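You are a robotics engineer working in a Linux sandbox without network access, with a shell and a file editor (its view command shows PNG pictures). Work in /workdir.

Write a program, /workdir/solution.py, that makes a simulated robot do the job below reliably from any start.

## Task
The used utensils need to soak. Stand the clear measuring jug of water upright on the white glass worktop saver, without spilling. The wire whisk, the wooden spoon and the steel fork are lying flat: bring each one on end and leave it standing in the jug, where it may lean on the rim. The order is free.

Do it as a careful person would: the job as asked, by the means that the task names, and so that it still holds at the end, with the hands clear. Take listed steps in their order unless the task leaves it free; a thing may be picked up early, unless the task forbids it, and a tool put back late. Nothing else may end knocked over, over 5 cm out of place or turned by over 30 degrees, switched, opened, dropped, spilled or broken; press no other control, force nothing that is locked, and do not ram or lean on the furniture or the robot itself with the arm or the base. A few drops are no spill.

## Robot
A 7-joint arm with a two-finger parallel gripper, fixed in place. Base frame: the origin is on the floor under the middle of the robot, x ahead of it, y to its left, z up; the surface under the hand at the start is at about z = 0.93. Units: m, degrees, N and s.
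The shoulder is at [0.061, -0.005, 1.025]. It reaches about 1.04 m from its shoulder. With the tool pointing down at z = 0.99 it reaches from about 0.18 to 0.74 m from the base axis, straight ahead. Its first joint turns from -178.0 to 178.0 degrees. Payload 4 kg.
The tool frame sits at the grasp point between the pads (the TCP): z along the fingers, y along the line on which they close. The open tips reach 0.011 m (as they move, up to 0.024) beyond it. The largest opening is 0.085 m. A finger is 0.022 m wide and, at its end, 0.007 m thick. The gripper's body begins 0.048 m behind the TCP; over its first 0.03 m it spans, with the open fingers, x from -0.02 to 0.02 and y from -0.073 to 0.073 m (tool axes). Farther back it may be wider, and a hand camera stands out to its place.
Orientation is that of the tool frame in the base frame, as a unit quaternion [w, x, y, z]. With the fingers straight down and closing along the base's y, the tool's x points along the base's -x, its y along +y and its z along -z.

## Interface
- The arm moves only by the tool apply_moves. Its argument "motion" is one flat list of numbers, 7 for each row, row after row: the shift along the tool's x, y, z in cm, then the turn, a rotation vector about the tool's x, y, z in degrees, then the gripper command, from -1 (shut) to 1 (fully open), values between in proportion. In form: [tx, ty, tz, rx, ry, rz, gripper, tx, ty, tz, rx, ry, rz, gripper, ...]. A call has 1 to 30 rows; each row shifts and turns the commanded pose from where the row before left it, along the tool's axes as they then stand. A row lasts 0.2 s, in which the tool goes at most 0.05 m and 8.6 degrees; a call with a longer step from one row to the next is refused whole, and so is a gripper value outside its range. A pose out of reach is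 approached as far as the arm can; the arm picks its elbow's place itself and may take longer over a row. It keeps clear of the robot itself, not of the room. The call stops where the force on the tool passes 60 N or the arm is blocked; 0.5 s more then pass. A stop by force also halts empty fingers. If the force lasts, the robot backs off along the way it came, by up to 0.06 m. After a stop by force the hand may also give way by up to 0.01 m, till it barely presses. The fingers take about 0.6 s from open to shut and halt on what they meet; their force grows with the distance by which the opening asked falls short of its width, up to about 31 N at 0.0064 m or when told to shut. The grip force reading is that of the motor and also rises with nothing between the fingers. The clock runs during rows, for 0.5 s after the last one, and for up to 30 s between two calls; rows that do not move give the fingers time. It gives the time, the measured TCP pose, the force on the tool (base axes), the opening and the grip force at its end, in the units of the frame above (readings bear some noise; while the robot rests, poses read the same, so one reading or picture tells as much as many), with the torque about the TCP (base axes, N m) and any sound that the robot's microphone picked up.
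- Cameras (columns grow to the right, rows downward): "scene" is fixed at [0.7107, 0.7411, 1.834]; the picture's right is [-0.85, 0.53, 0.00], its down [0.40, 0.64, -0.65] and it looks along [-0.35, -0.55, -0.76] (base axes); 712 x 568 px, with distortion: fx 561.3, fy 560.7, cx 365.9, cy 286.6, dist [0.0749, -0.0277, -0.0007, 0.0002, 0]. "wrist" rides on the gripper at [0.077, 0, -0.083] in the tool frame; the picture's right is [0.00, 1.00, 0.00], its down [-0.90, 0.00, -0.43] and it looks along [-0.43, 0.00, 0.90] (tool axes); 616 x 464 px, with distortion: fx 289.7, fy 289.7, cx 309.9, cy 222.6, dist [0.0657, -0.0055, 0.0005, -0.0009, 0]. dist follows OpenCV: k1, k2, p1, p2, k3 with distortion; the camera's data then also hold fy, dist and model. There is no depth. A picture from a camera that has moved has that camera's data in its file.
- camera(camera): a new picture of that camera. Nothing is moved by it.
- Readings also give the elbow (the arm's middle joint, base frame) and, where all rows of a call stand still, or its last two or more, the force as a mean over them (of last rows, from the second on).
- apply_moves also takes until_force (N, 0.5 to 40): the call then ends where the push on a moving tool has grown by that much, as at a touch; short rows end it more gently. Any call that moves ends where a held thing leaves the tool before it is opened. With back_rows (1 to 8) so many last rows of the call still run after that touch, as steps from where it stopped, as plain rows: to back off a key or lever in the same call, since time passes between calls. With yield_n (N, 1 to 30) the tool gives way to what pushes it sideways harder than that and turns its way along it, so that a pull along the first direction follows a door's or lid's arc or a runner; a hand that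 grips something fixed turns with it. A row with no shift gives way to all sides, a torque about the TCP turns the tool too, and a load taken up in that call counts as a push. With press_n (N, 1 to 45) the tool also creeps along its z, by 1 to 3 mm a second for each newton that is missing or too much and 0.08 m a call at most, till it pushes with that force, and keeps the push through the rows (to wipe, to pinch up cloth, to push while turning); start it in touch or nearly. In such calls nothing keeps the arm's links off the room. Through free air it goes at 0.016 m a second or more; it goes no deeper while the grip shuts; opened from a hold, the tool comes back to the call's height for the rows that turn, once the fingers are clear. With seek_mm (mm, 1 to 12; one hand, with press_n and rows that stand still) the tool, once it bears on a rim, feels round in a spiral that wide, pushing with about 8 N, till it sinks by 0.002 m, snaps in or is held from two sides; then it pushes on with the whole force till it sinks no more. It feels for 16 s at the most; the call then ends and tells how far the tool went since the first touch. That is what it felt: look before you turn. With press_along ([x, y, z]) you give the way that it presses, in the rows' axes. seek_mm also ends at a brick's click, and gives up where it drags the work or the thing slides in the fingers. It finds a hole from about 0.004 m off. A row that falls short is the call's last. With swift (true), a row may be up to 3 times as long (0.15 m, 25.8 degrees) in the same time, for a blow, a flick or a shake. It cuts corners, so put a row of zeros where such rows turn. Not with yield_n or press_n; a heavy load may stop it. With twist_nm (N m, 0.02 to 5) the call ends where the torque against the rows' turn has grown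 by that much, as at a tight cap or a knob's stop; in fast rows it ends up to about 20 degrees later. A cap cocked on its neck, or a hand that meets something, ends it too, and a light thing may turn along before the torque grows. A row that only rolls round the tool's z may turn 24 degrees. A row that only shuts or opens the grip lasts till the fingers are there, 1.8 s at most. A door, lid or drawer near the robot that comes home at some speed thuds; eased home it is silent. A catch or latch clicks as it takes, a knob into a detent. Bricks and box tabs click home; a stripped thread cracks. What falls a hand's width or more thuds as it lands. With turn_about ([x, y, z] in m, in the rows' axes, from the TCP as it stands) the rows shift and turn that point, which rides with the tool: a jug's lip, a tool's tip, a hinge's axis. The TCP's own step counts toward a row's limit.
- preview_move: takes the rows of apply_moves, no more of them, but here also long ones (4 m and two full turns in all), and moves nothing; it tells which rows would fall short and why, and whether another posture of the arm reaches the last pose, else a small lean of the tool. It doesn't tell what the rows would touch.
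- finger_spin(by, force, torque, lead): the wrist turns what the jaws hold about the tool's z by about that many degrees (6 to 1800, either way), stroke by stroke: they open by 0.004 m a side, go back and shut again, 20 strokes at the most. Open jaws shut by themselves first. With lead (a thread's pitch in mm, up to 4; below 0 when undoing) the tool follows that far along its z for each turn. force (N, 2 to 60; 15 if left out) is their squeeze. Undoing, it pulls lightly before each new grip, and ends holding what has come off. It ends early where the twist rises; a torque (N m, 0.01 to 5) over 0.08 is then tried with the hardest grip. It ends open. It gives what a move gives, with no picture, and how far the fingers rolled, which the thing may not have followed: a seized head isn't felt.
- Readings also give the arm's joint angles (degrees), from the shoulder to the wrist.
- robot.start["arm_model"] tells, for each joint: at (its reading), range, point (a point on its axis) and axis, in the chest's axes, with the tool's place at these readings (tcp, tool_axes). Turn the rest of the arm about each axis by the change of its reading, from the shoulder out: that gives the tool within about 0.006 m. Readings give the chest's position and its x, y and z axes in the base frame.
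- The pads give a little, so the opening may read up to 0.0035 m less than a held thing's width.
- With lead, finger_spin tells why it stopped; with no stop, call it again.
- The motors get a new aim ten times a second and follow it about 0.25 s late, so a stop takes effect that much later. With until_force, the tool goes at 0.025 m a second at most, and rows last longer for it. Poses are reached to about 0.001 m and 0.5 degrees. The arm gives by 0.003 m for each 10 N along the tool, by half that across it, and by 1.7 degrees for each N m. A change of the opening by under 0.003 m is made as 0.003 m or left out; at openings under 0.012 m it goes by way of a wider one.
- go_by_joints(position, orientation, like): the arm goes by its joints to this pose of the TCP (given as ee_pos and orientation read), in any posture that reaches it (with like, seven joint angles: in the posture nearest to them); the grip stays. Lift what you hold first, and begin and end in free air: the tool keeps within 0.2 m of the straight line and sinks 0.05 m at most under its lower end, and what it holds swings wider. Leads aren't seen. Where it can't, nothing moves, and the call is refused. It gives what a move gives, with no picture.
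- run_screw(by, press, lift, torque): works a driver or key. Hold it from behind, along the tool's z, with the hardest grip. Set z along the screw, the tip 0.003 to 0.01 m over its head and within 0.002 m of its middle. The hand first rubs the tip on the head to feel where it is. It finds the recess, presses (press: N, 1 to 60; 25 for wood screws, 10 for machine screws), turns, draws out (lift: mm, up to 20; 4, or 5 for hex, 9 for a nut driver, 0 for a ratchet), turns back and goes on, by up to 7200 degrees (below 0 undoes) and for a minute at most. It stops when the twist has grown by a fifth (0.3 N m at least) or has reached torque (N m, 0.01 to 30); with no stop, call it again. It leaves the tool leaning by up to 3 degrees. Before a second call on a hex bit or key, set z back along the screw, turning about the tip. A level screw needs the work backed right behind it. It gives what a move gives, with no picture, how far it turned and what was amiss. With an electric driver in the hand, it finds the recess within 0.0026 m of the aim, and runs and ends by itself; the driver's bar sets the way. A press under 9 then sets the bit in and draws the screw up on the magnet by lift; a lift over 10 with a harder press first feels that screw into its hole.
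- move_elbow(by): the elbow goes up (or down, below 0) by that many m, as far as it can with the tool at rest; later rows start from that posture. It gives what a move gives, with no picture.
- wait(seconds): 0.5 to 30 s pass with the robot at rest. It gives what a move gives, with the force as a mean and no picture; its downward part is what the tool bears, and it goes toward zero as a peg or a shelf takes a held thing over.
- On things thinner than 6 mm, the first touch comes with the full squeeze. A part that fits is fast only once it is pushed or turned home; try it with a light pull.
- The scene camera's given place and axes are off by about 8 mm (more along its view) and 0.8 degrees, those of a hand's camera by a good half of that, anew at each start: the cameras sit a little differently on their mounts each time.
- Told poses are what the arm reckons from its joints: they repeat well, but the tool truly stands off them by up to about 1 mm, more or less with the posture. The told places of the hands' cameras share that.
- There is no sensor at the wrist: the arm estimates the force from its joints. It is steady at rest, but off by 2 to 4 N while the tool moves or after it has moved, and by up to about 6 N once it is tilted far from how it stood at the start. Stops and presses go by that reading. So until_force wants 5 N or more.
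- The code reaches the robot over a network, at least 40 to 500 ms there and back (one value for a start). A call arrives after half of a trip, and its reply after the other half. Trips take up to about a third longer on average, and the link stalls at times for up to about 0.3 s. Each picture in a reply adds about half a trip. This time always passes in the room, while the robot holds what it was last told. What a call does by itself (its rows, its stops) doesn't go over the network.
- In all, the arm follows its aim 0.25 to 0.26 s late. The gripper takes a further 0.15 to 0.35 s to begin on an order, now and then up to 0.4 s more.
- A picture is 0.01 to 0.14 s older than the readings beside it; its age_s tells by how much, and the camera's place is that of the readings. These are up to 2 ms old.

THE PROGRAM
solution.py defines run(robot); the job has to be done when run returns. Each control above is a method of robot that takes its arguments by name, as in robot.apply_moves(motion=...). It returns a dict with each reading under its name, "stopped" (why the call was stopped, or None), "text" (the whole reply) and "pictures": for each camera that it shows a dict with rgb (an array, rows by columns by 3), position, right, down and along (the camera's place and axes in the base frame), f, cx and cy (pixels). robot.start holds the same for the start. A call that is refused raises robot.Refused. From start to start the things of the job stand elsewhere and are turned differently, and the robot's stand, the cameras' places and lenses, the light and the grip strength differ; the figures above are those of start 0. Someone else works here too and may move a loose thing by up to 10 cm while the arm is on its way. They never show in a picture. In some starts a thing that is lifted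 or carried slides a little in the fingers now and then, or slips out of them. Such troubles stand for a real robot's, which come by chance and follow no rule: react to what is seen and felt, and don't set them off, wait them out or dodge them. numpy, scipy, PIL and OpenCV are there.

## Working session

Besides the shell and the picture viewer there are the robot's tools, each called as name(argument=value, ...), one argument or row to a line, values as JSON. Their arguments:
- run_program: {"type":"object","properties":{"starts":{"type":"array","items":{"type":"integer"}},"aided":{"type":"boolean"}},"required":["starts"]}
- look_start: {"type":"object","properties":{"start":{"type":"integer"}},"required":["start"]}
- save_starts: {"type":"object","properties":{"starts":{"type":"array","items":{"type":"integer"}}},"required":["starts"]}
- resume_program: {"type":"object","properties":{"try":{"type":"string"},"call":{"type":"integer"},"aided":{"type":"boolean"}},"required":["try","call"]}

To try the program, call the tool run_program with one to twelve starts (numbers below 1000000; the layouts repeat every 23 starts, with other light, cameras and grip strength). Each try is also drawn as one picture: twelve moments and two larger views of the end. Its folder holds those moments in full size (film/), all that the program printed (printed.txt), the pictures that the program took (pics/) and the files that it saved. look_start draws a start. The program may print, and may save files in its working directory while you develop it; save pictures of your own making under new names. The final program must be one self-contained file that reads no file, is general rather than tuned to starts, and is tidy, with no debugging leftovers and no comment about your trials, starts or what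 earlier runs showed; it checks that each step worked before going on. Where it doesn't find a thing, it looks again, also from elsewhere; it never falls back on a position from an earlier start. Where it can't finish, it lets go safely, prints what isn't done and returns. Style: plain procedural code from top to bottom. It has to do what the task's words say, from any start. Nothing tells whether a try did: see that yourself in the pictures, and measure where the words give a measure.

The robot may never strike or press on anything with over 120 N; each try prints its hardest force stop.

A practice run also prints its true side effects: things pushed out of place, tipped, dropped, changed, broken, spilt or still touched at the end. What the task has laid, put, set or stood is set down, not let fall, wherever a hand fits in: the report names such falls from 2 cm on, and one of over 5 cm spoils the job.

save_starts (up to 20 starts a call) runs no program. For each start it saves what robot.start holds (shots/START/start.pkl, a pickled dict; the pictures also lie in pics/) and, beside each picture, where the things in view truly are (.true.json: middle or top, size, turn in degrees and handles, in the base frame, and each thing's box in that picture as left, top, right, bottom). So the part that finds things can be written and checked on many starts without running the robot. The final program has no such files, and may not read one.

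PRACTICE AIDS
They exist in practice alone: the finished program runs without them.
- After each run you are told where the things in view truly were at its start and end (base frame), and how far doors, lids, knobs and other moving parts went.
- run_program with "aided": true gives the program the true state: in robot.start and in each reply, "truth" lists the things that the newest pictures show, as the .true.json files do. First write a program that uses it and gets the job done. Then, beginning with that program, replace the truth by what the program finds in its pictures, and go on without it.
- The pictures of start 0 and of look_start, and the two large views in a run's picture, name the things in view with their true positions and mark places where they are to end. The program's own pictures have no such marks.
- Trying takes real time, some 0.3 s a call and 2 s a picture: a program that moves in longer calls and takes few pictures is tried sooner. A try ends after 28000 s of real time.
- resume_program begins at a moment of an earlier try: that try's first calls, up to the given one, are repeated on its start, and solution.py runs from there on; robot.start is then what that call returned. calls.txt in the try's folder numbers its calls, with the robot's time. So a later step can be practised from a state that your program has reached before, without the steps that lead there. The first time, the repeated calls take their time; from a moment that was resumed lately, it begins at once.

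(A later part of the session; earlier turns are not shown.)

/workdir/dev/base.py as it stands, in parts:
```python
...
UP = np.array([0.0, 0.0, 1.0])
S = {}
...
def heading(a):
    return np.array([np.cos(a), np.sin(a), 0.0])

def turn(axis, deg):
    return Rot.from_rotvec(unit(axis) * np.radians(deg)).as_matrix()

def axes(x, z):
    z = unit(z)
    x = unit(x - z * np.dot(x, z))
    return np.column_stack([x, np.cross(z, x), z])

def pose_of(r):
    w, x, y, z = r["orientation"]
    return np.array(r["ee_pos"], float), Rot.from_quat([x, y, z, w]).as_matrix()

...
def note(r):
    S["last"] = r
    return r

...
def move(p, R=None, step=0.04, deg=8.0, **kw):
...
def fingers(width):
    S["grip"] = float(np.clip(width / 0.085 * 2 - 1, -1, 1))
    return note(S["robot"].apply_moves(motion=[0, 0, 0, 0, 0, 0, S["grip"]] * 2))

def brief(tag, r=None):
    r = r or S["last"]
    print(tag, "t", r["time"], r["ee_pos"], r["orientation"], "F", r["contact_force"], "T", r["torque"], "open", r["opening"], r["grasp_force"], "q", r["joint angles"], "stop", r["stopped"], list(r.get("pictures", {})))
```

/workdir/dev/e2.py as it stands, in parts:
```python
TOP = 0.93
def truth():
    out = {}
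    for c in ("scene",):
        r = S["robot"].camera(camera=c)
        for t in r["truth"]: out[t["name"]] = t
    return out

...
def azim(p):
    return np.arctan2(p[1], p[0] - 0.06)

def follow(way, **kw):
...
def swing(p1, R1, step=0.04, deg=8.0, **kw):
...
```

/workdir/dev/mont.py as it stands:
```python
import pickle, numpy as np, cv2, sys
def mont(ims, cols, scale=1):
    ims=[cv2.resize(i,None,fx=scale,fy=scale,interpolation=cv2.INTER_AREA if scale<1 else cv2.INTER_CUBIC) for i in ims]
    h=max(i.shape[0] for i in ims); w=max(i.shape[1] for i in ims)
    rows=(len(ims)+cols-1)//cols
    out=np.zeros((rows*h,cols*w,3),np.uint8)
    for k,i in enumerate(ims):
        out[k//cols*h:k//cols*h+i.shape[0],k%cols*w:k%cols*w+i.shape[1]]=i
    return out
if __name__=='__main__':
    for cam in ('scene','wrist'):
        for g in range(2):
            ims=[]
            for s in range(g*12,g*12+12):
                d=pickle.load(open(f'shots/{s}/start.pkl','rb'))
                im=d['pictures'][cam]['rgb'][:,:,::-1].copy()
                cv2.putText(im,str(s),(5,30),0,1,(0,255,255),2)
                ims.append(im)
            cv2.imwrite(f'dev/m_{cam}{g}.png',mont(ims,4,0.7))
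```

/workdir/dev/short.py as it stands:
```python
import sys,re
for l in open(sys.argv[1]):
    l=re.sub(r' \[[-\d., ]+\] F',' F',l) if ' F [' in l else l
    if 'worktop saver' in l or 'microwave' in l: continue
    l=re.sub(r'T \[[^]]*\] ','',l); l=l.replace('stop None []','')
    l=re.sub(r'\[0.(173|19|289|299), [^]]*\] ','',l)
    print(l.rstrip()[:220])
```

resume_program(
  try="004_start4",
  call=17,
  aided=true,
)

```text
start 4: the program ran to its end; ended at 185 s after 102 calls; force stops 0; side effects: none; picture: runs/006_start4/film.png
truly, at the start (base frame, m): measuring jug middle [0.443, -0.074, 1.002], turned 93.0 degrees; glass worktop saver middle [0.768, -0.225, 0.933], turned -179.0 degrees; whisk middle [0.598, 0.175, 0.957], turned 14.0 degrees; wooden spoon middle [0.496, 0.326, 0.938], turned -164.0 degrees; fork middle [0.416, 0.497, 0.935], turned 55.0 degrees
truly, at the end (base frame, m): measuring jug middle [0.722, -0.193, 1.009], turned 72.0 degrees; glass worktop saver middle [0.768, -0.225, 0.933], turned -179.0 degrees; whisk middle [0.684, -0.164, 1.093], turned -69.0 degrees; wooden spoon middle [0.721, -0.255, 1.075], turned 58.0 degrees; fork middle [0.757, -0.232, 1.036], turned 136.0 degrees
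truly, parts that move: lower microwave door turns from 0 (shut) to 100 (open) degrees: 0 at the start, 0 to 0 on the way, 0 at the end; blind slat turns from -2 (shut) to 62 (open) degrees: 0 at the start, 0 to 0 on the way, 0 at the end; blind slat turns from -2 (shut) to 62 (open) degrees: 0 at the start, 0 to 0 on the way, 0 at the end; blind slat turns from -2 (shut) to 62 (open) degrees: 0 at the start, 0 to 0 on the way, 0 at the end; blind slat turns from -2 (shut) to 62 (open) degrees: 0 at the start, 0 to 0 on the way, 0 at the end; blind slat turns from -2 (shut) to 62 (open) degrees: 0 at the start, 0 to 0 on the way, 0 at the end; blind slat turns from -2 (shut) to 62 (open) degrees: 0 at the start, 0 to 0 on the way, 0 at the end; upper microwave door turns from 0 (shut) to 100 (open) degrees: 0 at the start, 0 to 0 on the way, 0 at the end
1.8, 0.4, 4.6] T [0.5, 0.44, -0.57] open 0.0199 35.1 q [36.3, 46.0, 36.1, 106.6, 109.9, 70.0, -157.2] stop stopped in row 21: the force on the tool changed by as much as was asked; the commanded pose now lies on the row's line, as far along as the tool got []
tip z [-0.00295457  0.00597135  0.00603639]
    bottom whisk [0.695, -0.161, 1.077] [0.289, 0.056, 0.053] yaw -60.0 tilt 111 [0.933, 1.222] [[0.688, -0.146, 1.157]]
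open t 156.2 [0.6798, -0.1361, 1.1615] [0.366, 0.549, -0.252, 0.708] F [2.3, 1.9, 3.9] T [0.68, 0.22, -0.45] open 0.0404 0.0 q [36.3, 45.4, 36.0, 106.8, 110.2, 69.7, -157.3] stop None []
away t 157.9 [0.6388, -0.0817, 1.1401] [0.37, 0.547, -0.25, 0.708] F [2.4, 2.0, 3.0] T [0.7, 0.06, -0.26] open 0.0404 0.0 q [43.3, 46.1, 33.1, 111.7, 103.6, 76.4, -157.7] stop None []
    released whisk [0.682, -0.165, 1.093] [0.289, 0.056, 0.053] yaw -68.0 tilt 115 [0.96, 1.226] [[0.674, -0.115, 1.157]]
look t 161.1 [0.6134, -0.0396, 1.2167] [0.21, 0.789, -0.434, 0.381] F [0.8, 2.3, 2.2] T [0.03, 0.23, -0.08] open 0.0404 0.0 q [36.3, 19.9, 23.0, 73.3, 42.9, 74.8, -79.9] stop None []
stage t 163.2 [0.5071, 0.1114, 1.1512] [-0.002, 0.92, -0.392, 0.003] F [0.6, 0.3, 1.5] T [-0.22, 0.13, -0.13] open 0.0404 0.0 q [20.9, 20.4, 11.6, 62.2, -4.1, 97.4, -56.7] stop None []
elbow t 164.1 [0.5073, 0.1116, 1.1508] [-0.002, 0.919, -0.393, 0.001] F [0.9, 0.3, 1.4] T [-0.13, 0.15, -0.1] open 0.0404 0.0 q [20.8, 20.5, 11.6, 62.1, -4.2, 97.5, -56.7] stop None []
    later measuring jug [0.722, -0.193, 1.009] [0.173, 0.12, 0.145] yaw 72.0 tilt 0 [0.937, 1.082] [[0.747, -0.116, 1.017]]
    later whisk [0.683, -0.164, 1.093] [0.289, 0.056, 0.053] yaw -68.0 tilt 115 [0.96, 1.226] [[0.675, -0.115, 1.157]]
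    later wooden spoon [0.721, -0.255, 1.075] [0.299, 0.048, 0.016] yaw 58.0 tilt 98 [0.932, 1.218] [[0.707, -0.281, 1.127]]
    later fork [0.757, -0.232, 1.036] [0.19, 0.024, 0.011] yaw 136.0 tilt 84 [0.941, 1.131] None
    end measuring jug [0.722, -0.193, 1.009] [0.173, 0.12, 0.145] yaw 72.0 tilt 0 [0.937, 1.082] [[0.747, -0.116, 1.017]]
    end glass worktop saver [0.768, -0.225, 0.933] [0.3, 0.43, 0.007] yaw -179.0 tilt 0 [0.93, 0.937] None
    end whisk [0.684, -0.164, 1.093] [0.289, 0.056, 0.053] yaw -69.0 tilt 114 [0.96, 1.225] [[0.677, -0.113, 1.156]]
    end wooden spoon [0.721, -0.255, 1.075] [0.299, 0.048, 0.016] yaw 58.0 tilt 99 [0.932, 1.217] [[0.707, -0.281, 1.127]]
    end fork [0.757, -0.232, 1.036] [0.19, 0.024, 0.011] yaw 136.0 tilt 84 [0.941, 1.131] None
```

```bash
cd /workdir; python3 dev/short.py runs/006_start4/printed.txt | grep -v -e '^near' -e '^back' -e '^elbow' -e '^stage' -e '^away' -e '^look' -e '^lift ' -e '^above'| sed -n '7,64p' | cut -c1-170
```

```text
    upright fork [0.609, 0.118, 1.204] yaw -52.0 tilt 92 [1.108, 1.299] None
pre t 55.9 [0.6553, -0.1525, 1.2791] F [0.5, 2.5, 3.3] open 0.0089 35.1 q [28.9, 11.4, 27.6, 109.9, 118.0, 45.7, -134.3]
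over t 57.2 [0.7209, -0.2014, 1.2802] F [2.7, 1.9, 3.5] open 0.0089 34.5 q [21.4, 20.0, 31.6, 99.0, 122.9, 34.3, -139.5]
in t 60.6 [0.7597, -0.2137, 1.1251] F [0.5, 1.1, 2.9] open 0.0089 34.5 q [15.1, 32.2, 28.0, 97.8, 121.5, 28.0, -142.5]
    in fork [0.759, -0.221, 1.046] yaw 166.0 tilt 79 [0.951, 1.141] None
bottom t 64.5 [0.7592, -0.2137, 1.1154] F [0.3, 1.8, 4.5] open 0.0089 35.3 q [15.5, 33.2, 28.7, 98.5, 123.2, 28.5, -145.3] stop stopped in row 16: the force on the tool c
tip z [ 0.01824499 -0.00537193  0.01026716]
    bottom fork [0.759, -0.221, 1.036] yaw 165.0 tilt 79 [0.941, 1.131] None
open t 67.0 [0.7594, -0.213, 1.1176] F [-0.2, 1.5, 3.1] open 0.04 0.0 q [16.0, 33.0, 29.3, 98.1, 121.7, 27.7, -143.5]
    released fork [0.757, -0.229, 1.035] yaw 146.0 tilt 77 [0.941, 1.129] None
    later measuring jug [0.724, -0.195, 1.009] yaw 74.0 tilt 0 [0.937, 1.082] [[0.747, -0.118, 1.017]]
    later whisk [0.598, 0.175, 0.957] yaw 14.0 tilt 0 [0.93, 0.983] [[0.521, 0.154, 0.944]]
    later wooden spoon [0.496, 0.326, 0.938] yaw -164.0 tilt 0 [0.93, 0.946] [[0.553, 0.342, 0.936]]
    later fork [0.757, -0.229, 1.035] yaw 146.0 tilt 77 [0.941, 1.129] None
touch t 83.5 [0.5768, 0.3489, 0.9528] F [-0.6, 0.1, 0.6] open 0.04 0.1 q [31.4, 48.2, -6.6, 50.1, 4.9, 81.9, -20.6] stop stopped in row 14: the force on the tool changed 
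shut t 85.6 [0.5783, 0.3492, 0.9545] F [0.3, 1.1, 0.5] open 0.0124 34.8 q [31.3, 48.4, -6.7, 49.4, 5.0, 82.4, -20.1]
    lifted wooden spoon [0.495, 0.327, 1.043] yaw -164.0 tilt 0 [1.035, 1.052] [[0.552, 0.343, 1.042]]
upright t 92.9 [0.5943, 0.1328, 1.3447] F [1.8, 1.9, 3.6] open 0.012 34.6 q [61.2, 24.4, 20.8, 78.4, 82.0, 86.7, -101.0]
    upright wooden spoon [0.609, 0.118, 1.259] yaw -52.0 tilt 93 [1.109, 1.409] [[0.608, 0.119, 1.318]]
pre t 95.2 [0.6782, -0.1368, 1.3464] F [1.1, 2.2, 2.9] open 0.012 34.9 q [32.6, 31.3, 29.1, 68.5, 77.2, 73.0, -96.6]
over t 96.2 [0.7088, -0.2094, 1.3467] F [1.8, 2.7, 1.0] open 0.012 34.9 q [23.5, 33.7, 29.8, 64.5, 76.0, 64.8, -94.9]
in t 99.6 [0.6986, -0.258, 1.1905] F [1.3, 1.8, 2.6] open 0.012 35.1 q [19.9, 35.6, 29.9, 81.7, 76.1, 53.8, -117.6]
    in wooden spoon [0.71, -0.258, 1.099] yaw 70.0 tilt 83 [0.948, 1.25] [[0.707, -0.269, 1.157]]
bottom t 102.4 [0.6987, -0.2584, 1.1843] F [1.6, 1.6, 3.5] open 0.012 34.5 q [19.9, 36.1, 29.9, 82.1, 76.4, 53.5, -118.8] stop stopped in row 11: the force on the tool ch
tip z [-0.0035609  -0.01813345  0.01437781]
    bottom wooden spoon [0.711, -0.257, 1.088] yaw 69.0 tilt 83 [0.937, 1.239] [[0.708, -0.269, 1.147]]
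open t 104.9 [0.6991, -0.2582, 1.1863] F [1.5, 2.8, 2.7] open 0.04 0.2 q [19.9, 36.0, 29.9, 81.9, 76.3, 53.6, -118.5]
    released wooden spoon [0.707, -0.254, 1.064] yaw 71.0 tilt 68 [0.929, 1.2] [[0.696, -0.288, 1.112]]
    later measuring jug [0.724, -0.195, 1.009] yaw 74.0 tilt 0 [0.937, 1.082] [[0.747, -0.118, 1.017]]
    later whisk [0.598, 0.175, 0.957] yaw 14.0 tilt 0 [0.93, 0.983] [[0.521, 0.154, 0.944]]
    later wooden spoon [0.707, -0.254, 1.064] yaw 71.0 tilt 68 [0.929, 1.2] [[0.696, -0.288, 1.112]]
    later fork [0.757, -0.228, 1.035] yaw 147.0 tilt 78 [0.941, 1.129] None
touch t 125.6 [0.5157, 0.1549, 0.9527] F [-0.7, 0.2, 1.5] open 0.04 0.5 q [-6.9, 34.2, -41.7, 86.3, 23.5, 68.4, 155.4] stop stopped in row 12: the force on the tool chang
shut t 127.9 [0.5156, 0.1545, 0.955] F [0.3, 0.2, 0.1] open 0.0204 35.1 q [-6.4, 34.1, -41.5, 86.0, 23.7, 69.0, 155.2]
    lifted whisk [0.597, 0.176, 1.061] yaw 14.0 tilt 1 [1.034, 1.089] [[0.52, 0.155, 1.049]]
upright t 140.3 [0.5951, 0.1336, 1.3399] F [1.7, 2.1, 1.5] open 0.0204 34.9 q [62.9, 24.6, 23.4, 79.1, 81.0, 85.4, -101.7]
    upright whisk [0.594, 0.133, 1.254] yaw -24.0 tilt 91 [1.11, 1.399] [[0.603, 0.125, 1.335]]
pre t 142.7 [0.6604, -0.1289, 1.3408] F [0.5, 2.4, 2.3] open 0.0204 34.8 q [38.4, 18.2, 31.4, 89.2, 89.1, 59.2, -107.2]
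over t 144.4 [0.7076, -0.1908, 1.3425] F [2.0, 1.4, 2.7] open 0.0204 34.9 q [29.7, 23.9, 35.0, 82.2, 87.3, 48.2, -106.0]
in t 148.0 [0.6796, -0.1361, 1.1746] F [2.6, -1.9, 5.8] open 0.0199 34.8 q [36.8, 44.2, 36.9, 106.5, 110.4, 69.2, -155.2]
    in whisk [0.693, -0.161, 1.092] yaw -62.0 tilt 110 [0.947, 1.237] [[0.687, -0.146, 1.172]]
bottom t 152.8 [0.6802, -0.1356, 1.1597] F [1.8, 0.4, 4.6] open 0.0199 35.1 q [36.3, 46.0, 36.1, 106.6, 109.9, 70.0, -157.2] stop stopped in row 21: the force on the tool
tip z [-0.00295457  0.00597135  0.00603639]
    bottom whisk [0.695, -0.161, 1.077] yaw -60.0 tilt 111 [0.933, 1.222] [[0.688, -0.146, 1.157]]
open t 156.2 [0.6798, -0.1361, 1.1615] F [2.3, 1.9, 3.9] open 0.0404 0.0 q [36.3, 45.4, 36.0, 106.8, 110.2, 69.7, -157.3]
    released whisk [0.682, -0.165, 1.093] yaw -68.0 tilt 115 [0.96, 1.226] [[0.674, -0.115, 1.157]]
    later measuring jug [0.722, -0.193, 1.009] yaw 72.0 tilt 0 [0.937, 1.082] [[0.747, -0.116, 1.017]]
    later whisk [0.683, -0.164, 1.093] yaw -68.0 tilt 115 [0.96, 1.226] [[0.675, -0.115, 1.157]]
    later wooden spoon [0.721, -0.255, 1.075] yaw 58.0 tilt 98 [0.932, 1.218] [[0.707, -0.281, 1.127]]
    later fork [0.757, -0.232, 1.036] yaw 136.0 tilt 84 [0.941, 1.131] None
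    end measuring jug [0.722, -0.193, 1.009] yaw 72.0 tilt 0 [0.937, 1.082] [[0.747, -0.116, 1.017]]
    end whisk [0.684, -0.164, 1.093] yaw -69.0 tilt 114 [0.96, 1.225] [[0.677, -0.113, 1.156]]
    end wooden spoon [0.721, -0.255, 1.075] yaw 58.0 tilt 99 [0.932, 1.217] [[0.707, -0.281, 1.127]]
    end fork [0.757, -0.232, 1.036] yaw 136.0 tilt 84 [0.941, 1.131] None
```

View /workdir/runs/006_start4/film.png

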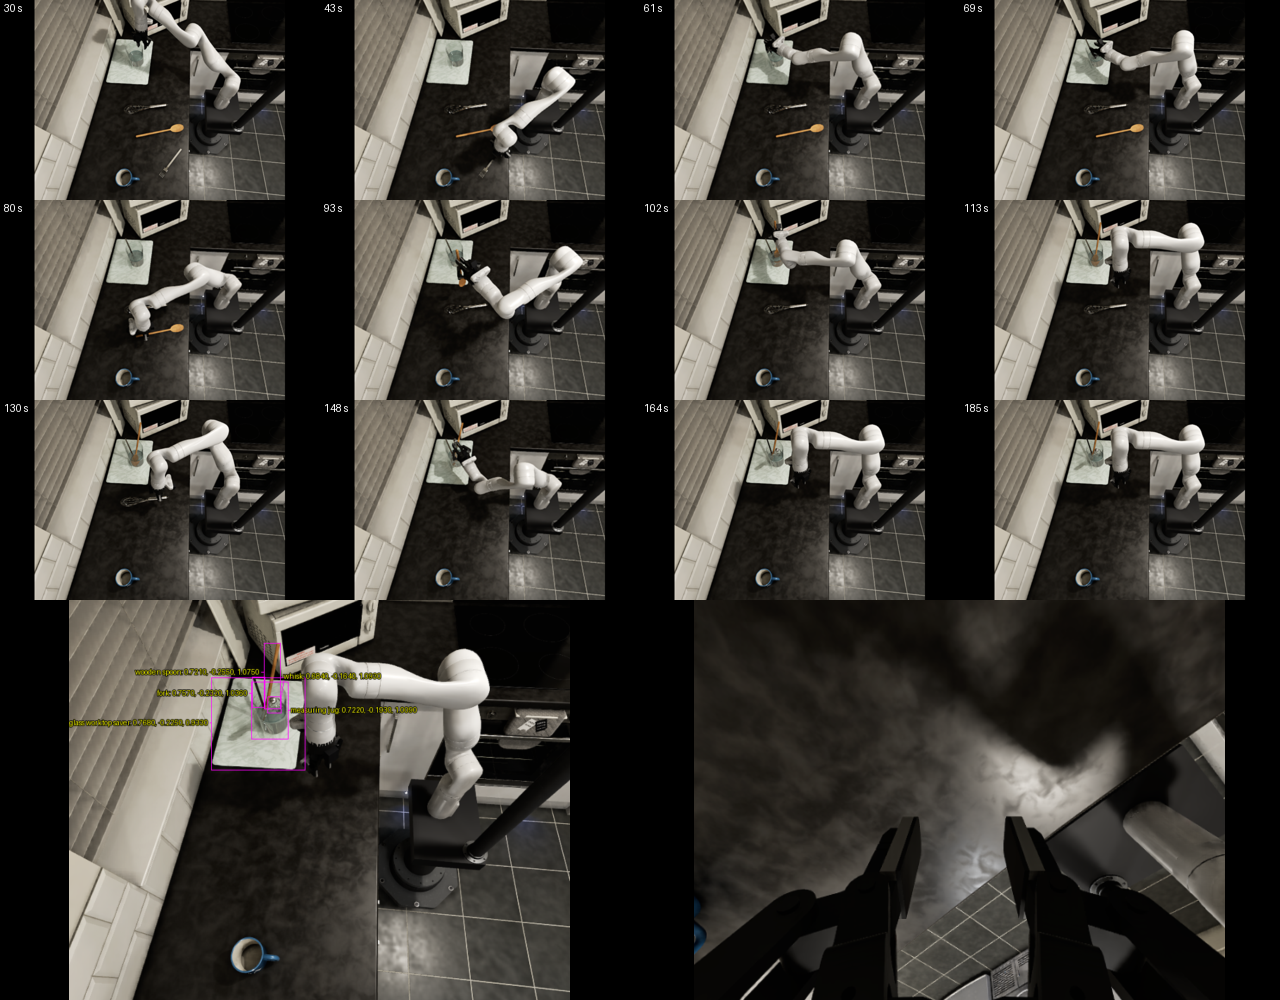

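```bash
cd /workdir; python3 - <<'E'
import sys,glob,cv2,numpy as np; sys.path.insert(0,'dev')
from mont import mont
fs=sorted(glob.glob('runs/006_start4/pics/*wrist.png'))
print([f[-13:-10] for f in fs])
g=lambda im:(255*(im/255.)**0.8).astype(np.uint8)
k=fs[-18:]
sel=[k[1],k[3],k[4],k[7],k[9],k[11],k[13],k[16],k[17]]
cv2.imwrite('dev/v.png',mont([g(cv2.imread(f)) for f in sel],3,0.9))
E
```

```text
['029', '035', '038', '042', '053', '058', '065', '072', '075', '079', '090', '095', '104', '110', '113', '118', '129', '134']
```

View /workdir/dev/v.png

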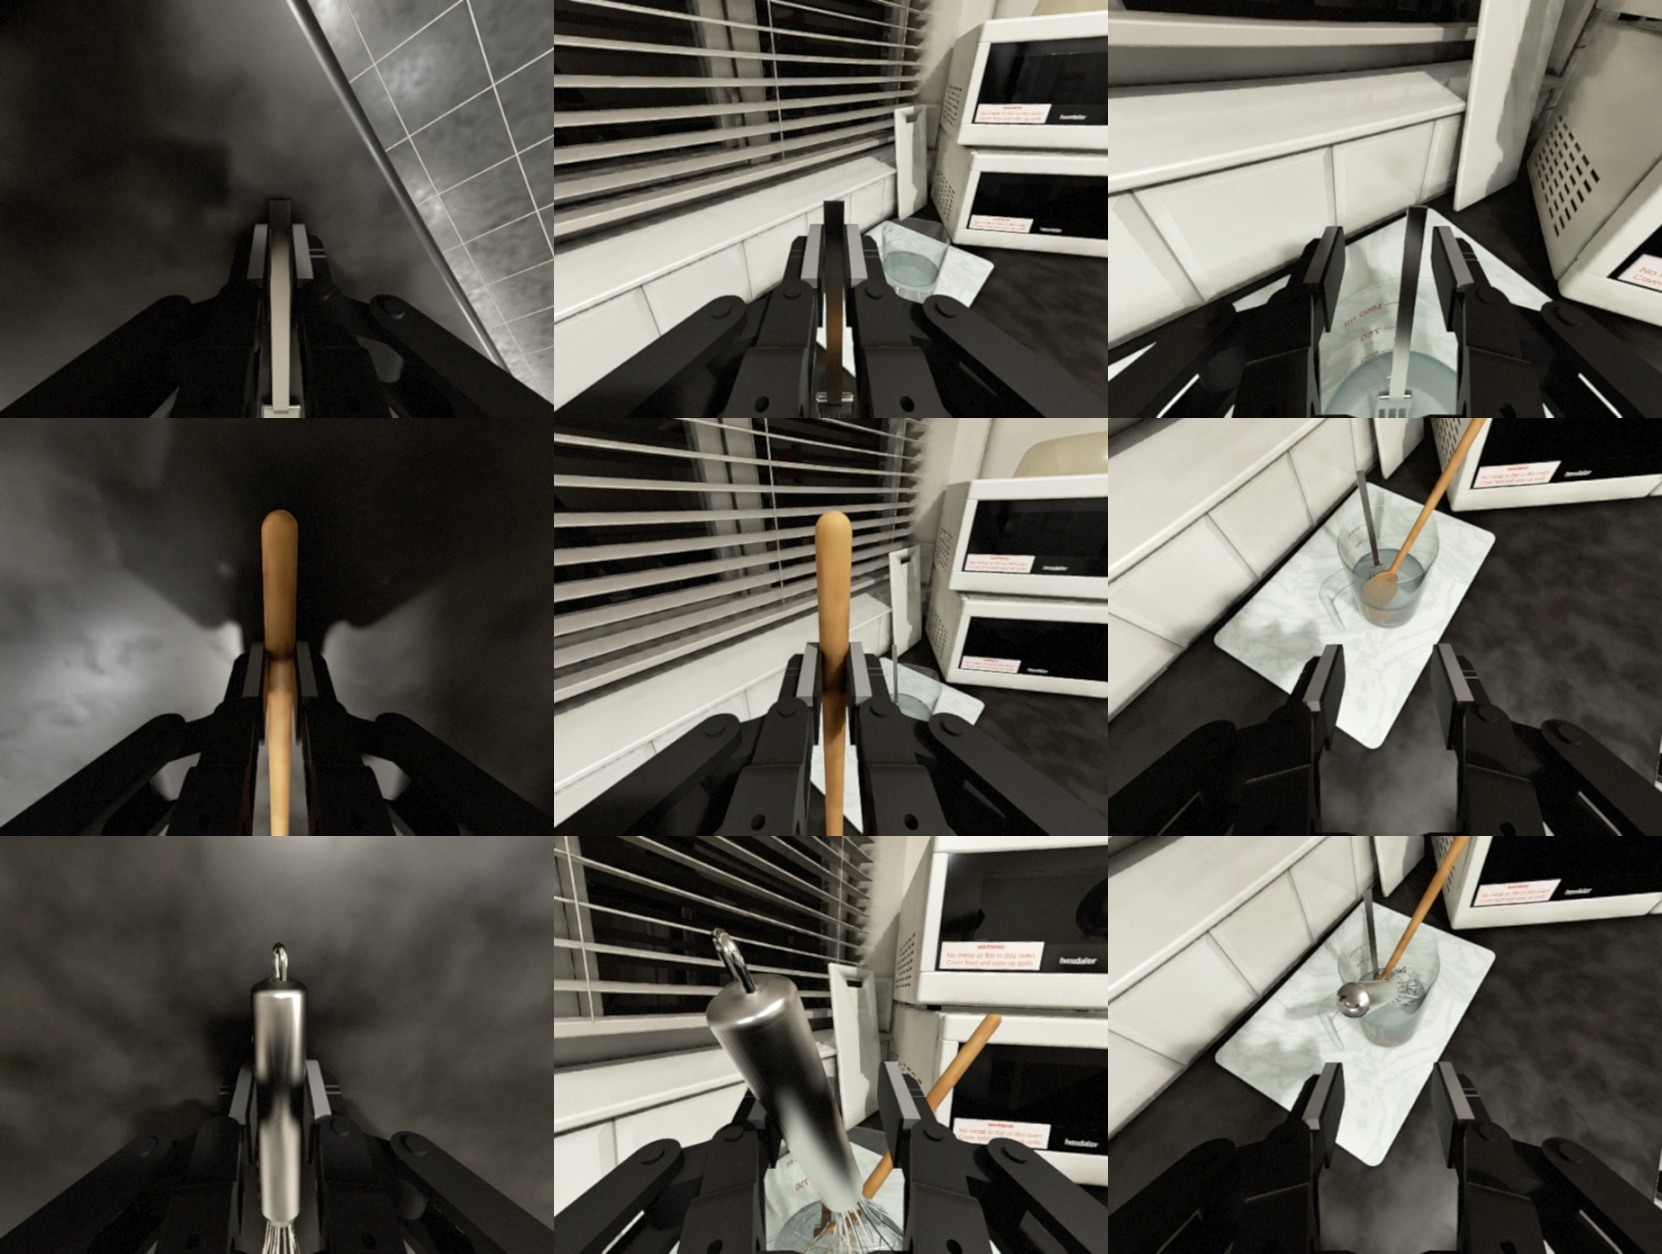

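```bash
cd /workdir
python3 - <<'E'
s=open('dev/e2.py').read()
s=s[:s.index("SPEC = ")]+'''
SPEC = {"fork": (-0.073, [-0.168, 0, 0.020], 0), "wooden spoon": (-0.065, [-0.215, 0, 0.016], 0), "whisk": (-0.085, [-0.229, 0, -0.005], 4)}

def state(tag, jug, names):
    T = {t["name"]: t for t in S["last"]["truth"]}
    p, R = pose_of(S["last"])
    for n in names:
        if n not in T: print("    ", tag, n, "unseen"); continue
        t = T[n]; c = np.array(t["centre"])
        out = "     %s %s c-jug %s intool %s yaw %s tilt %s ft %s" % (tag, n, (c - jug).round(3), (R.T @ (c - p)).round(3), t["yaw"], t["tilt"], t["foot_top_z"])
        if t.get("handles"):
            h = np.array(t["handles"][0])
            out += " h-jug %s intool %s" % ((h - jug).round(3), (R.T @ (h - p)).round(3))
        print(out)

def do_tool(T, name, jug, head, lean_dir, foot, lean, top):
    t = T[name]
    u = heading(np.radians(t["yaw"]))
    at, tip_t, slope = SPEC[name]
    tip_t = np.array(tip_t)
    g = np.array(t["centre"]) + u * at; g[2] = TOP + 0.024
    R = axes(-u, -UP)
    fingers(0.04)
    swing([g[0], g[1], 1.08], R); brief("above " + name)
    move(g + UP * 0.001, R, step=0.02)
    fingers(0); brief("shut"); state("shut", jug, [name])
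    move([g[0], g[1], 1.06], R, step=0.02); state("lift", jug, [name])
    L = -tip_t[0]
    a = azim(jug) + 0.55
    sh = np.array([0.06, 0, 0])
    hs = heading(a - np.radians(60))
    swing(sh + heading(a) * 0.50 + UP * 1.08, axes(hs, -UP)); state("stage", jug, [name])
    swing(sh + heading(a) * 0.50 + UP * (1.11 + L), axes(UP, hs)); state("upright", jug, [name])
    e = heading(azim(jug) + np.radians(head))
    d = heading(azim(jug) + np.radians(lean_dir))
    R0 = axes(UP, e) @ turn([0, 1, 0], slope)
    swing(jug + d * top + UP * 0.175 - R0 @ tip_t - e * 0.08, R0); brief("pre")
    move(jug + d * top + UP * 0.175 - R0 @ tip_t, R0); brief("over"); state("over", jug, [name])
    way = []
    for s in np.linspace(0, 1, 16)[1:]:
        R1 = turn(np.cross(UP, d), lean * s) @ R0
        way.append((jug + d * (top + (foot - top) * s) + UP * (0.175 - 0.155 * s) - R1 @ tip_t, R1))
    follow(way); brief("in"); state("in", jug, ALL)
    p1 = way[-1][0]
    move(p1 - UP * 0.028, R1, step=0.001, until_force=5); brief("bottom")
    print("tip", (pose_of(S["last"])[0] + pose_of(S["last"])[1] @ tip_t - jug))
    state("bottom", jug, ALL)
    p, R = pose_of(S["last"])
    fingers(0.04); state("open", jug, ALL)
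    move(p - R[:, 2] * 0.07, R, step=0.015); brief("away"); state("away", jug, ALL)
    move(p - R[:, 2] * 0.07 + UP * 0.05 - e * 0.06, R)
    swing(jug - heading(azim(jug) - 0.7) * 0.2 + UP * 0.28, axes(UP, heading(azim(jug) - 0.7) - UP * 0.8)); brief("look")
    S["robot"].camera(camera="wrist"); S["robot"].camera(camera="scene")
    swing(sh + heading(a) * 0.46 + UP * 1.15, axes(hs, -UP))
    state("later", jug, ALL)

ALL = ["measuring jug", "whisk", "fork", "wooden spoon"]
def run(robot):
    S.update(robot=robot, last=robot.start, grip=0.0)
    T = truth()
    t = T["measuring jug"]
    jug = np.array(t["centre"]) - 0.0145 * heading(np.radians(t["yaw"])); jug[2] = 0.937
    print("jug", jug)
    note(robot.wait(seconds=0.5))
    do_tool(T, "whisk", jug, -25, 52, -0.028, 27, 0.0)
    do_tool(T, "fork", jug, -20, -18, 0.032, 8, 0.038)
    do_tool(T, "wooden spoon", jug, -58, 122, 0.030, 7, 0.036)
    note(robot.wait(seconds=10))
    state("end", jug, ALL)
'''
open('dev/e2.py','w').write(s)
E
cat dev/base.py dev/e2.py > solution.py
```

```text
(no output)
```

resume_program(
  try="004_start4",
  call=17,
  aided=true,
)

```text
start 4: the program ran to its end; ended at 156 s after 59 calls; force stops 0; side effects: none; picture: runs/007_start4/film.png
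truly, at the start (base frame, m): measuring jug middle [0.443, -0.074, 1.002], turned 93.0 degrees; glass worktop saver middle [0.768, -0.225, 0.933], turned -179.0 degrees; whisk middle [0.598, 0.175, 0.957], turned 14.0 degrees; wooden spoon middle [0.496, 0.326, 0.938], turned -164.0 degrees; fork middle [0.416, 0.497, 0.935], turned 55.0 degrees
truly, at the end (base frame, m): measuring jug middle [0.724, -0.195, 1.009], turned 74.0 degrees; glass worktop saver middle [0.768, -0.225, 0.933], turned -179.0 degrees; whisk middle [0.76, -0.183, 1.098], turned -148.0 degrees; wooden spoon middle [0.71, -0.158, 1.089], turned -80.0 degrees; fork middle [0.414, 0.494, 0.935], turned 56.0 degrees
truly, parts that move: lower microwave door turns from 0 (shut) to 100 (open) degrees: 0 at the start, 0 to 0 on the way, 0 at the end; blind slat turns from -2 (shut) to 62 (open) degrees: 0 at the start, 0 to 0 on the way, 0 at the end; blind slat turns from -2 (shut) to 62 (open) degrees: 0 at the start, 0 to 0 on the way, 0 at the end; blind slat turns from -2 (shut) to 62 (open) degrees: 0 at the start, 0 to 0 on the way, 0 at the end; blind slat turns from -2 (shut) to 62 (open) degrees: 0 at the start, 0 to 0 on the way, 0 at the end; blind slat turns from -2 (shut) to 62 (open) degrees: 0 at the start, 0 to 0 on the way, 0 at the end; blind slat turns from -2 (shut) to 62 (open) degrees: 0 at the start, 0 to 0 on the way, 0 at the end; blind slat turns from -2 (shut) to 62 (open) degrees: 0 at the start, 0 to 0 on the way, 0 at the end
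08 -0.105  0.048]
     open fork c-jug [-0.306  0.703 -0.002] intool [-0.131  0.121 -0.706] yaw 56.0 tilt 0 ft [0.93, 0.941]
     open wooden spoon c-jug [-0.01   0.051  0.152] intool [-0.066 -0.003  0.013] yaw -80.0 tilt 99 ft [0.94, 1.238] h-jug [-0.012  0.059  0.211] intool [-0.006 -0.003  0.012]
away t 140.1 [0.6849, -0.0712, 1.1444] [0.458, 0.522, -0.406, 0.594] F [2.3, 1.3, 3.5] T [0.73, -0.08, -0.39] open 0.0396 0.1 q [31.3, 52.9, 17.9, 72.2, 81.0, 90.9, -123.0] stop None []
     away measuring jug c-jug [0.004 0.014 0.072] intool [-0.151 -0.006  0.112] yaw 74.0 tilt 0 ft [0.937, 1.082] h-jug [0.026 0.091 0.08 ] intool [-0.134 -0.047  0.044]
     away whisk c-jug [0.04  0.026 0.161] intool [-0.062 -0.044  0.12 ] yaw -148.0 tilt 67 ft [0.965, 1.231] h-jug [0.096 0.05  0.214] intool [-0.009 -0.105  0.118]
     away fork c-jug [-0.306  0.703 -0.002] intool [-0.13   0.121 -0.636] yaw 56.0 tilt 0 ft [0.93, 0.941]
     away wooden spoon c-jug [-0.01   0.051  0.152] intool [-0.066 -0.002  0.083] yaw -80.0 tilt 99 ft [0.94, 1.238] h-jug [-0.012  0.059  0.211] intool [-0.007 -0.003  0.082]
look t 143.3 [0.6128, -0.0398, 1.2169] [0.209, 0.789, -0.435, 0.379] F [0.2, 1.6, 2.6] T [0.09, 0.34, -0.09] open 0.0396 0.0 q [22.7, 19.4, 2.5, 72.6, 50.2, 79.4, -84.0] stop None []
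     later measuring jug c-jug [0.004 0.014 0.072] intool [0.372 0.056 0.14 ] yaw 74.0 tilt 0 ft [0.937, 1.082] h-jug [0.026 0.091 0.08 ] intool [ 0.332 -0.014  0.132]
     later whisk c-jug [0.04  0.026 0.161] intool [0.388 0.022 0.051] yaw -148.0 tilt 67 ft [0.965, 1.231] h-jug [0.096 0.05  0.214] intool [ 0.41  -0.035 -0.002]
     later fork c-jug [-0.306  0.703 -0.002] intool [-0.339 -0.199  0.217] yaw 56.0 tilt 0 ft [0.93, 0.941]
     later wooden spoon c-jug [-0.01   0.051  0.152] intool [0.336 0.04  0.061] yaw -80.0 tilt 99 ft [0.94, 1.238] h-jug [-0.012  0.059  0.211] intool [0.328 0.036 0.002]
     end measuring jug c-jug [0.004 0.014 0.072] intool [0.372 0.056 0.14 ] yaw 74.0 tilt 0 ft [0.937, 1.082] h-jug [0.026 0.091 0.08 ] intool [ 0.332 -0.014  0.132]
     end whisk c-jug [0.04  0.026 0.161] intool [0.388 0.021 0.051] yaw -148.0 tilt 67 ft [0.965, 1.231] h-jug [0.096 0.05  0.214] intool [ 0.409 -0.035 -0.002]
     end fork c-jug [-0.306  0.703 -0.002] intool [-0.339 -0.2    0.216] yaw 56.0 tilt 0 ft [0.93, 0.941]
     end wooden spoon c-jug [-0.01   0.051  0.152] intool [0.335 0.04  0.06 ] yaw -80.0 tilt 99 ft [0.94, 1.238] h-jug [-0.012  0.059  0.211] intool [0.328 0.036 0.001]
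```

```bash
cd /workdir; d=$(ls -d runs/* | tail -1); python3 dev/short.py $d/printed.txt | grep -v -e '^look' -e '^above' -e 'ft .0.93, 0.94' -e 'measuring jug c-jug . *0.004' | sed 's/  */ /g' | cut -c1-190
python3 - <<E
import sys,glob,cv2,numpy as np; sys.path.insert(0,'dev')
from mont import mont
fs=sorted(glob.glob('$d/pics/*wrist.png'))[-3:]
g=lambda im:(255*(im/255.)**1.3).astype(np.uint8)
cv2.imwrite('dev/v.png',mont([g(cv2.imread(f))[:300,170:470] for f in fs],3,1.8))
E
```

```text
jug [ 0.72000326 -0.20893829 0.937 ]
shut t 46.0 [0.5147, 0.1542, 0.955] F [-1.7, 0.7, 0.4] open 0.0204 35.0 q [-13.9, 40.1, -58.1, 85.8, 35.0, 73.9, 145.5]
 shut whisk c-jug [-0.122 0.385 0.02 ] intool [-0.086 0.001 -0.002] yaw 13.0 tilt 0 ft [0.93, 0.983] h-jug [-0.2 0.365 0.007] intool [-0.006 0.001 0.011]
 lift whisk c-jug [-0.122 0.385 0.125] intool [-0.085 0.001 -0.002] yaw 14.0 tilt 1 ft [1.035, 1.089] h-jug [-0.199 0.364 0.112] intool [-0.006 -0. 0.011]
 stage whisk c-jug [-0.236 0.391 0.145] intool [-0.086 0.001 -0.002] yaw 134.0 tilt 0 ft [1.055, 1.109] h-jug [-0.179 0.334 0.132] intool [-0.006 -0. 0.012]
 upright whisk c-jug [-0.176 0.33 0.317] intool [-0.086 0.001 -0.002] yaw 109.0 tilt 90 ft [1.109, 1.398] h-jug [-0.166 0.322 0.397] intool [-0.006 -0. 0.011]
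pre t 60.4 [0.6529, -0.1475, 1.3395] F [1.8, 1.0, 1.4] open 0.0204 34.6 q [24.0, 10.9, 17.5, 101.7, 109.3, 53.7, -121.2]
over t 61.6 [0.7121, -0.2016, 1.3408] F [0.6, 1.0, 3.5] open 0.0204 35.1 q [15.8, 18.1, 20.3, 92.6, 112.9, 43.1, -124.5]
 over whisk c-jug [-0.004 0.004 0.318] intool [-0.086 -0. -0.001] yaw -39.0 tilt 94 ft [1.108, 1.401] h-jug [ 0.001 -0. 0.398] intool [-0.007 -0.001 0.011]
in t 65.3 [0.775, -0.1584, 1.162] F [0.7, 1.3, 2.6] open 0.0204 34.7 q [19.0, 36.0, 20.9, 93.8, 113.9, 47.4, -115.5]
 in whisk c-jug [0.026 0.025 0.148] intool [-0.086 0. -0.001] yaw -136.0 tilt 91 ft [0.942, 1.227] h-jug [0.062 0.041 0.219] intool [-0.006 -0. 0.012]
bottom t 69.9 [0.7741, -0.1586, 1.1473] F [0.8, 2.0, 4.1] open 0.0204 35.1 q [18.8, 37.2, 20.5, 94.9, 115.4, 48.5, -117.9] stop stopped in row 20: the force on the tool changed by as much as
tip [-0.02329982 -0.0167322 0.00541632]
 bottom whisk c-jug [0.025 0.025 0.133] intool [-0.086 0. -0.002] yaw -136.0 tilt 91 ft [0.928, 1.212] h-jug [0.061 0.041 0.204] intool [-0.006 -0.001 0.012]
 open whisk c-jug [0.037 0.022 0.154] intool [-0.065 0.004 0.008] yaw -150.0 tilt 67 ft [0.953, 1.229] h-jug [0.09 0.042 0.212] intool [ 0.011 -0.015 0.032]
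away t 72.9 [0.7219, -0.1117, 1.1498] F [1.2, 0.7, 3.7] open 0.04 0.1 q [25.3, 32.2, 18.8, 103.8, 112.6, 55.7, -118.0]
 away whisk c-jug [0.037 0.022 0.154] intool [-0.065 0.004 0.079] yaw -150.0 tilt 67 ft [0.953, 1.229] h-jug [0.09 0.043 0.212] intool [ 0.011 -0.016 0.102]
 later whisk c-jug [0.023 0.019 0.13 ] intool [0.38 0.037 0.085] yaw -145.0 tilt 74 ft [0.922, 1.212] h-jug [0.066 0.037 0.197] intool [ 0.397 -0.006 0.018]
shut t 85.4 [0.3738, 0.437, 0.9556] F [-0.4, -0.4, 1.0] open 0.0089 34.6 q [68.6, 36.3, 26.5, 75.0, -16.7, 72.6, -166.3]
pre t 94.6 [0.6708, -0.1709, 1.2797] F [1.6, 1.7, 3.9] open 0.0 26.6 q [33.4, 14.3, 37.9, 107.7, 120.5, 40.2, -138.1]
over t 95.8 [0.7353, -0.2181, 1.2801] F [1.4, 2.1, 3.4] open 0.0 27.4 q [22.2, 22.9, 37.0, 96.3, 125.6, 30.3, -144.7]
in t 99.4 [0.7493, -0.2293, 1.1261] F [0.6, 1.2, 3.9] open 0.0 27.4 q [12.0, 32.7, 26.1, 102.7, 136.6, 35.7, -160.9]
 in whisk c-jug [0.023 0.019 0.13 ] intool [-0.062 -0.028 -0.02 ] yaw -145.0 tilt 74 ft [0.922, 1.212] h-jug [0.066 0.037 0.197] intool [ 0.008 -0.068 -0.006]
bottom t 102.0 [0.7491, -0.2294, 1.1225] F [0.9, 0.4, 5.8] open 0.0 26.8 q [9.9, 32.5, 22.9, 102.6, 135.4, 36.6, -159.0] stop stopped in row 10: the force on the tool changed by as much as w
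tip [ 0.02541746 -0.01815026 0.01636952]
 bottom whisk c-jug [0.023 0.019 0.13 ] intool [-0.059 -0.028 -0.02 ] yaw -145.0 tilt 74 ft [0.922, 1.212] h-jug [0.066 0.037 0.197] intool [ 0.011 -0.068 -0.007]
 open whisk c-jug [0.023 0.019 0.13 ] intool [-0.059 -0.028 -0.02 ] yaw -145.0 tilt 74 ft [0.922, 1.212] h-jug [0.066 0.037 0.197] intool [ 0.01 -0.068 -0.007]
away t 105.1 [0.6938, -0.1863, 1.1323] F [0.8, 2.3, 3.4] open 0.04 0.0 q [15.7, 25.6, 21.4, 113.1, 131.3, 43.5, -156.0]
 away whisk c-jug [0.023 0.019 0.13 ] intool [-0.059 -0.027 0.05 ] yaw -145.0 tilt 74 ft [0.922, 1.212] h-jug [0.066 0.037 0.197] intool [ 0.011 -0.067 0.064]
 later whisk c-jug [0.023 0.019 0.13 ] intool [0.38 0.038 0.085] yaw -145.0 tilt 74 ft [0.922, 1.212] h-jug [0.066 0.037 0.197] intool [ 0.397 -0.005 0.018]
shut t 118.9 [0.5587, 0.3444, 0.9546] F [0.0, 1.2, 0.7] open 0.0124 35.1 q [28.0, 46.2, -15.9, 55.1, 11.8, 80.2, -24.9]
 lift wooden spoon c-jug [-0.225 0.535 0.106] intool [-0.066 -0. 0.016] yaw -164.0 tilt 2 ft [1.034, 1.052] h-jug [-0.168 0.551 0.105] intool [-0.006 0. 0.018]
 stage wooden spoon c-jug [-0.219 0.376 0.127] intool [-0.065 -0. 0.017] yaw 134.0 tilt 1 ft [1.056, 1.073] h-jug [-0.178 0.334 0.126] intool [-0.006 -0. 0.018]
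 upright wooden spoon c-jug [-0.164 0.318 0.322] intool [-0.066 -0. 0.017] yaw -130.0 tilt 90 ft [1.11, 1.409] h-jug [-0.163 0.317 0.382] intool [-0.006 -0. 0.018]
pre t 127.8 [0.6873, -0.0814, 1.3272] F [1.5, 2.7, 3.8] open 0.0124 34.7 q [28.1, 41.7, 16.2, 51.0, 79.2, 91.4, -91.6]
over t 128.8 [0.7073, -0.1581, 1.3283] F [1.7, 2.2, 3.2] open 0.0124 34.5 q [21.1, 40.4, 17.0, 53.5, 79.4, 82.7, -92.7]
 over wooden spoon c-jug [-0.008 0.035 0.326] intool [-0.065 -0. 0.017] yaw -44.0 tilt 90 ft [1.113, 1.412] h-jug [-0.008 0.034 0.385] intool [-0.006 -0. 0.018]
in t 132.3 [0.7027, -0.14, 1.1679] F [2.5, 1.2, 4.2] open 0.0124 34.7 q [25.0, 50.4, 18.9, 72.8, 84.6, 84.7, -121.8]
 in whisk c-jug [0.04 0.026 0.161] intool [-0.076 -0.045 0.047] yaw -148.0 tilt 67 ft [0.966, 1.231] h-jug [0.096 0.05 0.214] intool [-0.023 -0.105 0.044]
 in wooden spoon c-jug [-0.011 0.046 0.168] intool [-0.065 -0. 0.016] yaw -75.0 tilt 97 ft [0.956, 1.254] h-jug [-0.013 0.051 0.227] intool [-0.006 0. 0.018]
bottom t 136.9 [0.7017, -0.1382, 1.1526] F [2.4, 1.2, 3.9] open 0.012 34.8 q [25.3, 51.6, 18.9, 73.6, 84.3, 84.8, -123.8] stop stopped in row 20: the force on the tool changed by as much as 
tip [-0.0071904 0.0298798 0.00420443]
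 bottom whisk c-jug [0.04 0.026 0.161] intool [-0.061 -0.045 0.051] yaw -148.0 tilt 67 ft [0.965, 1.231] h-jug [0.096 0.05 0.214] intool [-0.008 -0.105 0.048]
 bottom wooden spoon c-jug [-0.012 0.047 0.153] intool [-0.065 0. 0.017] yaw -75.0 tilt 97 ft [0.941, 1.239] h-jug [-0.014 0.053 0.212] intool [-0.006 0. 0.018]
 open whisk c-jug [0.04 0.026 0.161] intool [-0.061 -0.045 0.051] yaw -148.0 tilt 67 ft [0.965, 1.231] h-jug [0.096 0.05 0.214] intool [-0.008 -0.105 0.048]
 open wooden spoon c-jug [-0.01 0.051 0.152] intool [-0.066 -0.003 0.013] yaw -80.0 tilt 99 ft [0.94, 1.238] h-jug [-0.012 0.059 0.211] intool [-0.006 -0.003 0.012]
away t 140.1 [0.6849, -0.0712, 1.1444] F [2.3, 1.3, 3.5] open 0.0396 0.1 q [31.3, 52.9, 17.9, 72.2, 81.0, 90.9, -123.0]
 away whisk c-jug [0.04 0.026 0.161] intool [-0.062 -0.044 0.12 ] yaw -148.0 tilt 67 ft [0.965, 1.231] h-jug [0.096 0.05 0.214] intool [-0.009 -0.105 0.118]
 away wooden spoon c-jug [-0.01 0.051 0.152] intool [-0.066 -0.002 0.083] yaw -80.0 tilt 99 ft [0.94, 1.238] h-jug [-0.012 0.059 0.211] intool [-0.007 -0.003 0.082]
 later whisk c-jug [0.04 0.026 0.161] intool [0.388 0.022 0.051] yaw -148.0 tilt 67 ft [0.965, 1.231] h-jug [0.096 0.05 0.214] intool [ 0.41 -0.035 -0.002]
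 later wooden spoon c-jug [-0.01 0.051 0.152] intool [0.336 0.04 0.061] yaw -80.0 tilt 99 ft [0.94, 1.238] h-jug [-0.012 0.059 0.211] intool [0.328 0.036 0.002]
 end whisk c-jug [0.04 0.026 0.161] intool [0.388 0.021 0.051] yaw -148.0 tilt 67 ft [0.965, 1.231] h-jug [0.096 0.05 0.214] intool [ 0.409 -0.035 -0.002]
 end wooden spoon c-jug [-0.01 0.051 0.152] intool [0.335 0.04 0.06 ] yaw -80.0 tilt 99 ft [0.94, 1.238] h-jug [-0.012 0.059 0.211] intool [0.328 0.036 0.001]
```

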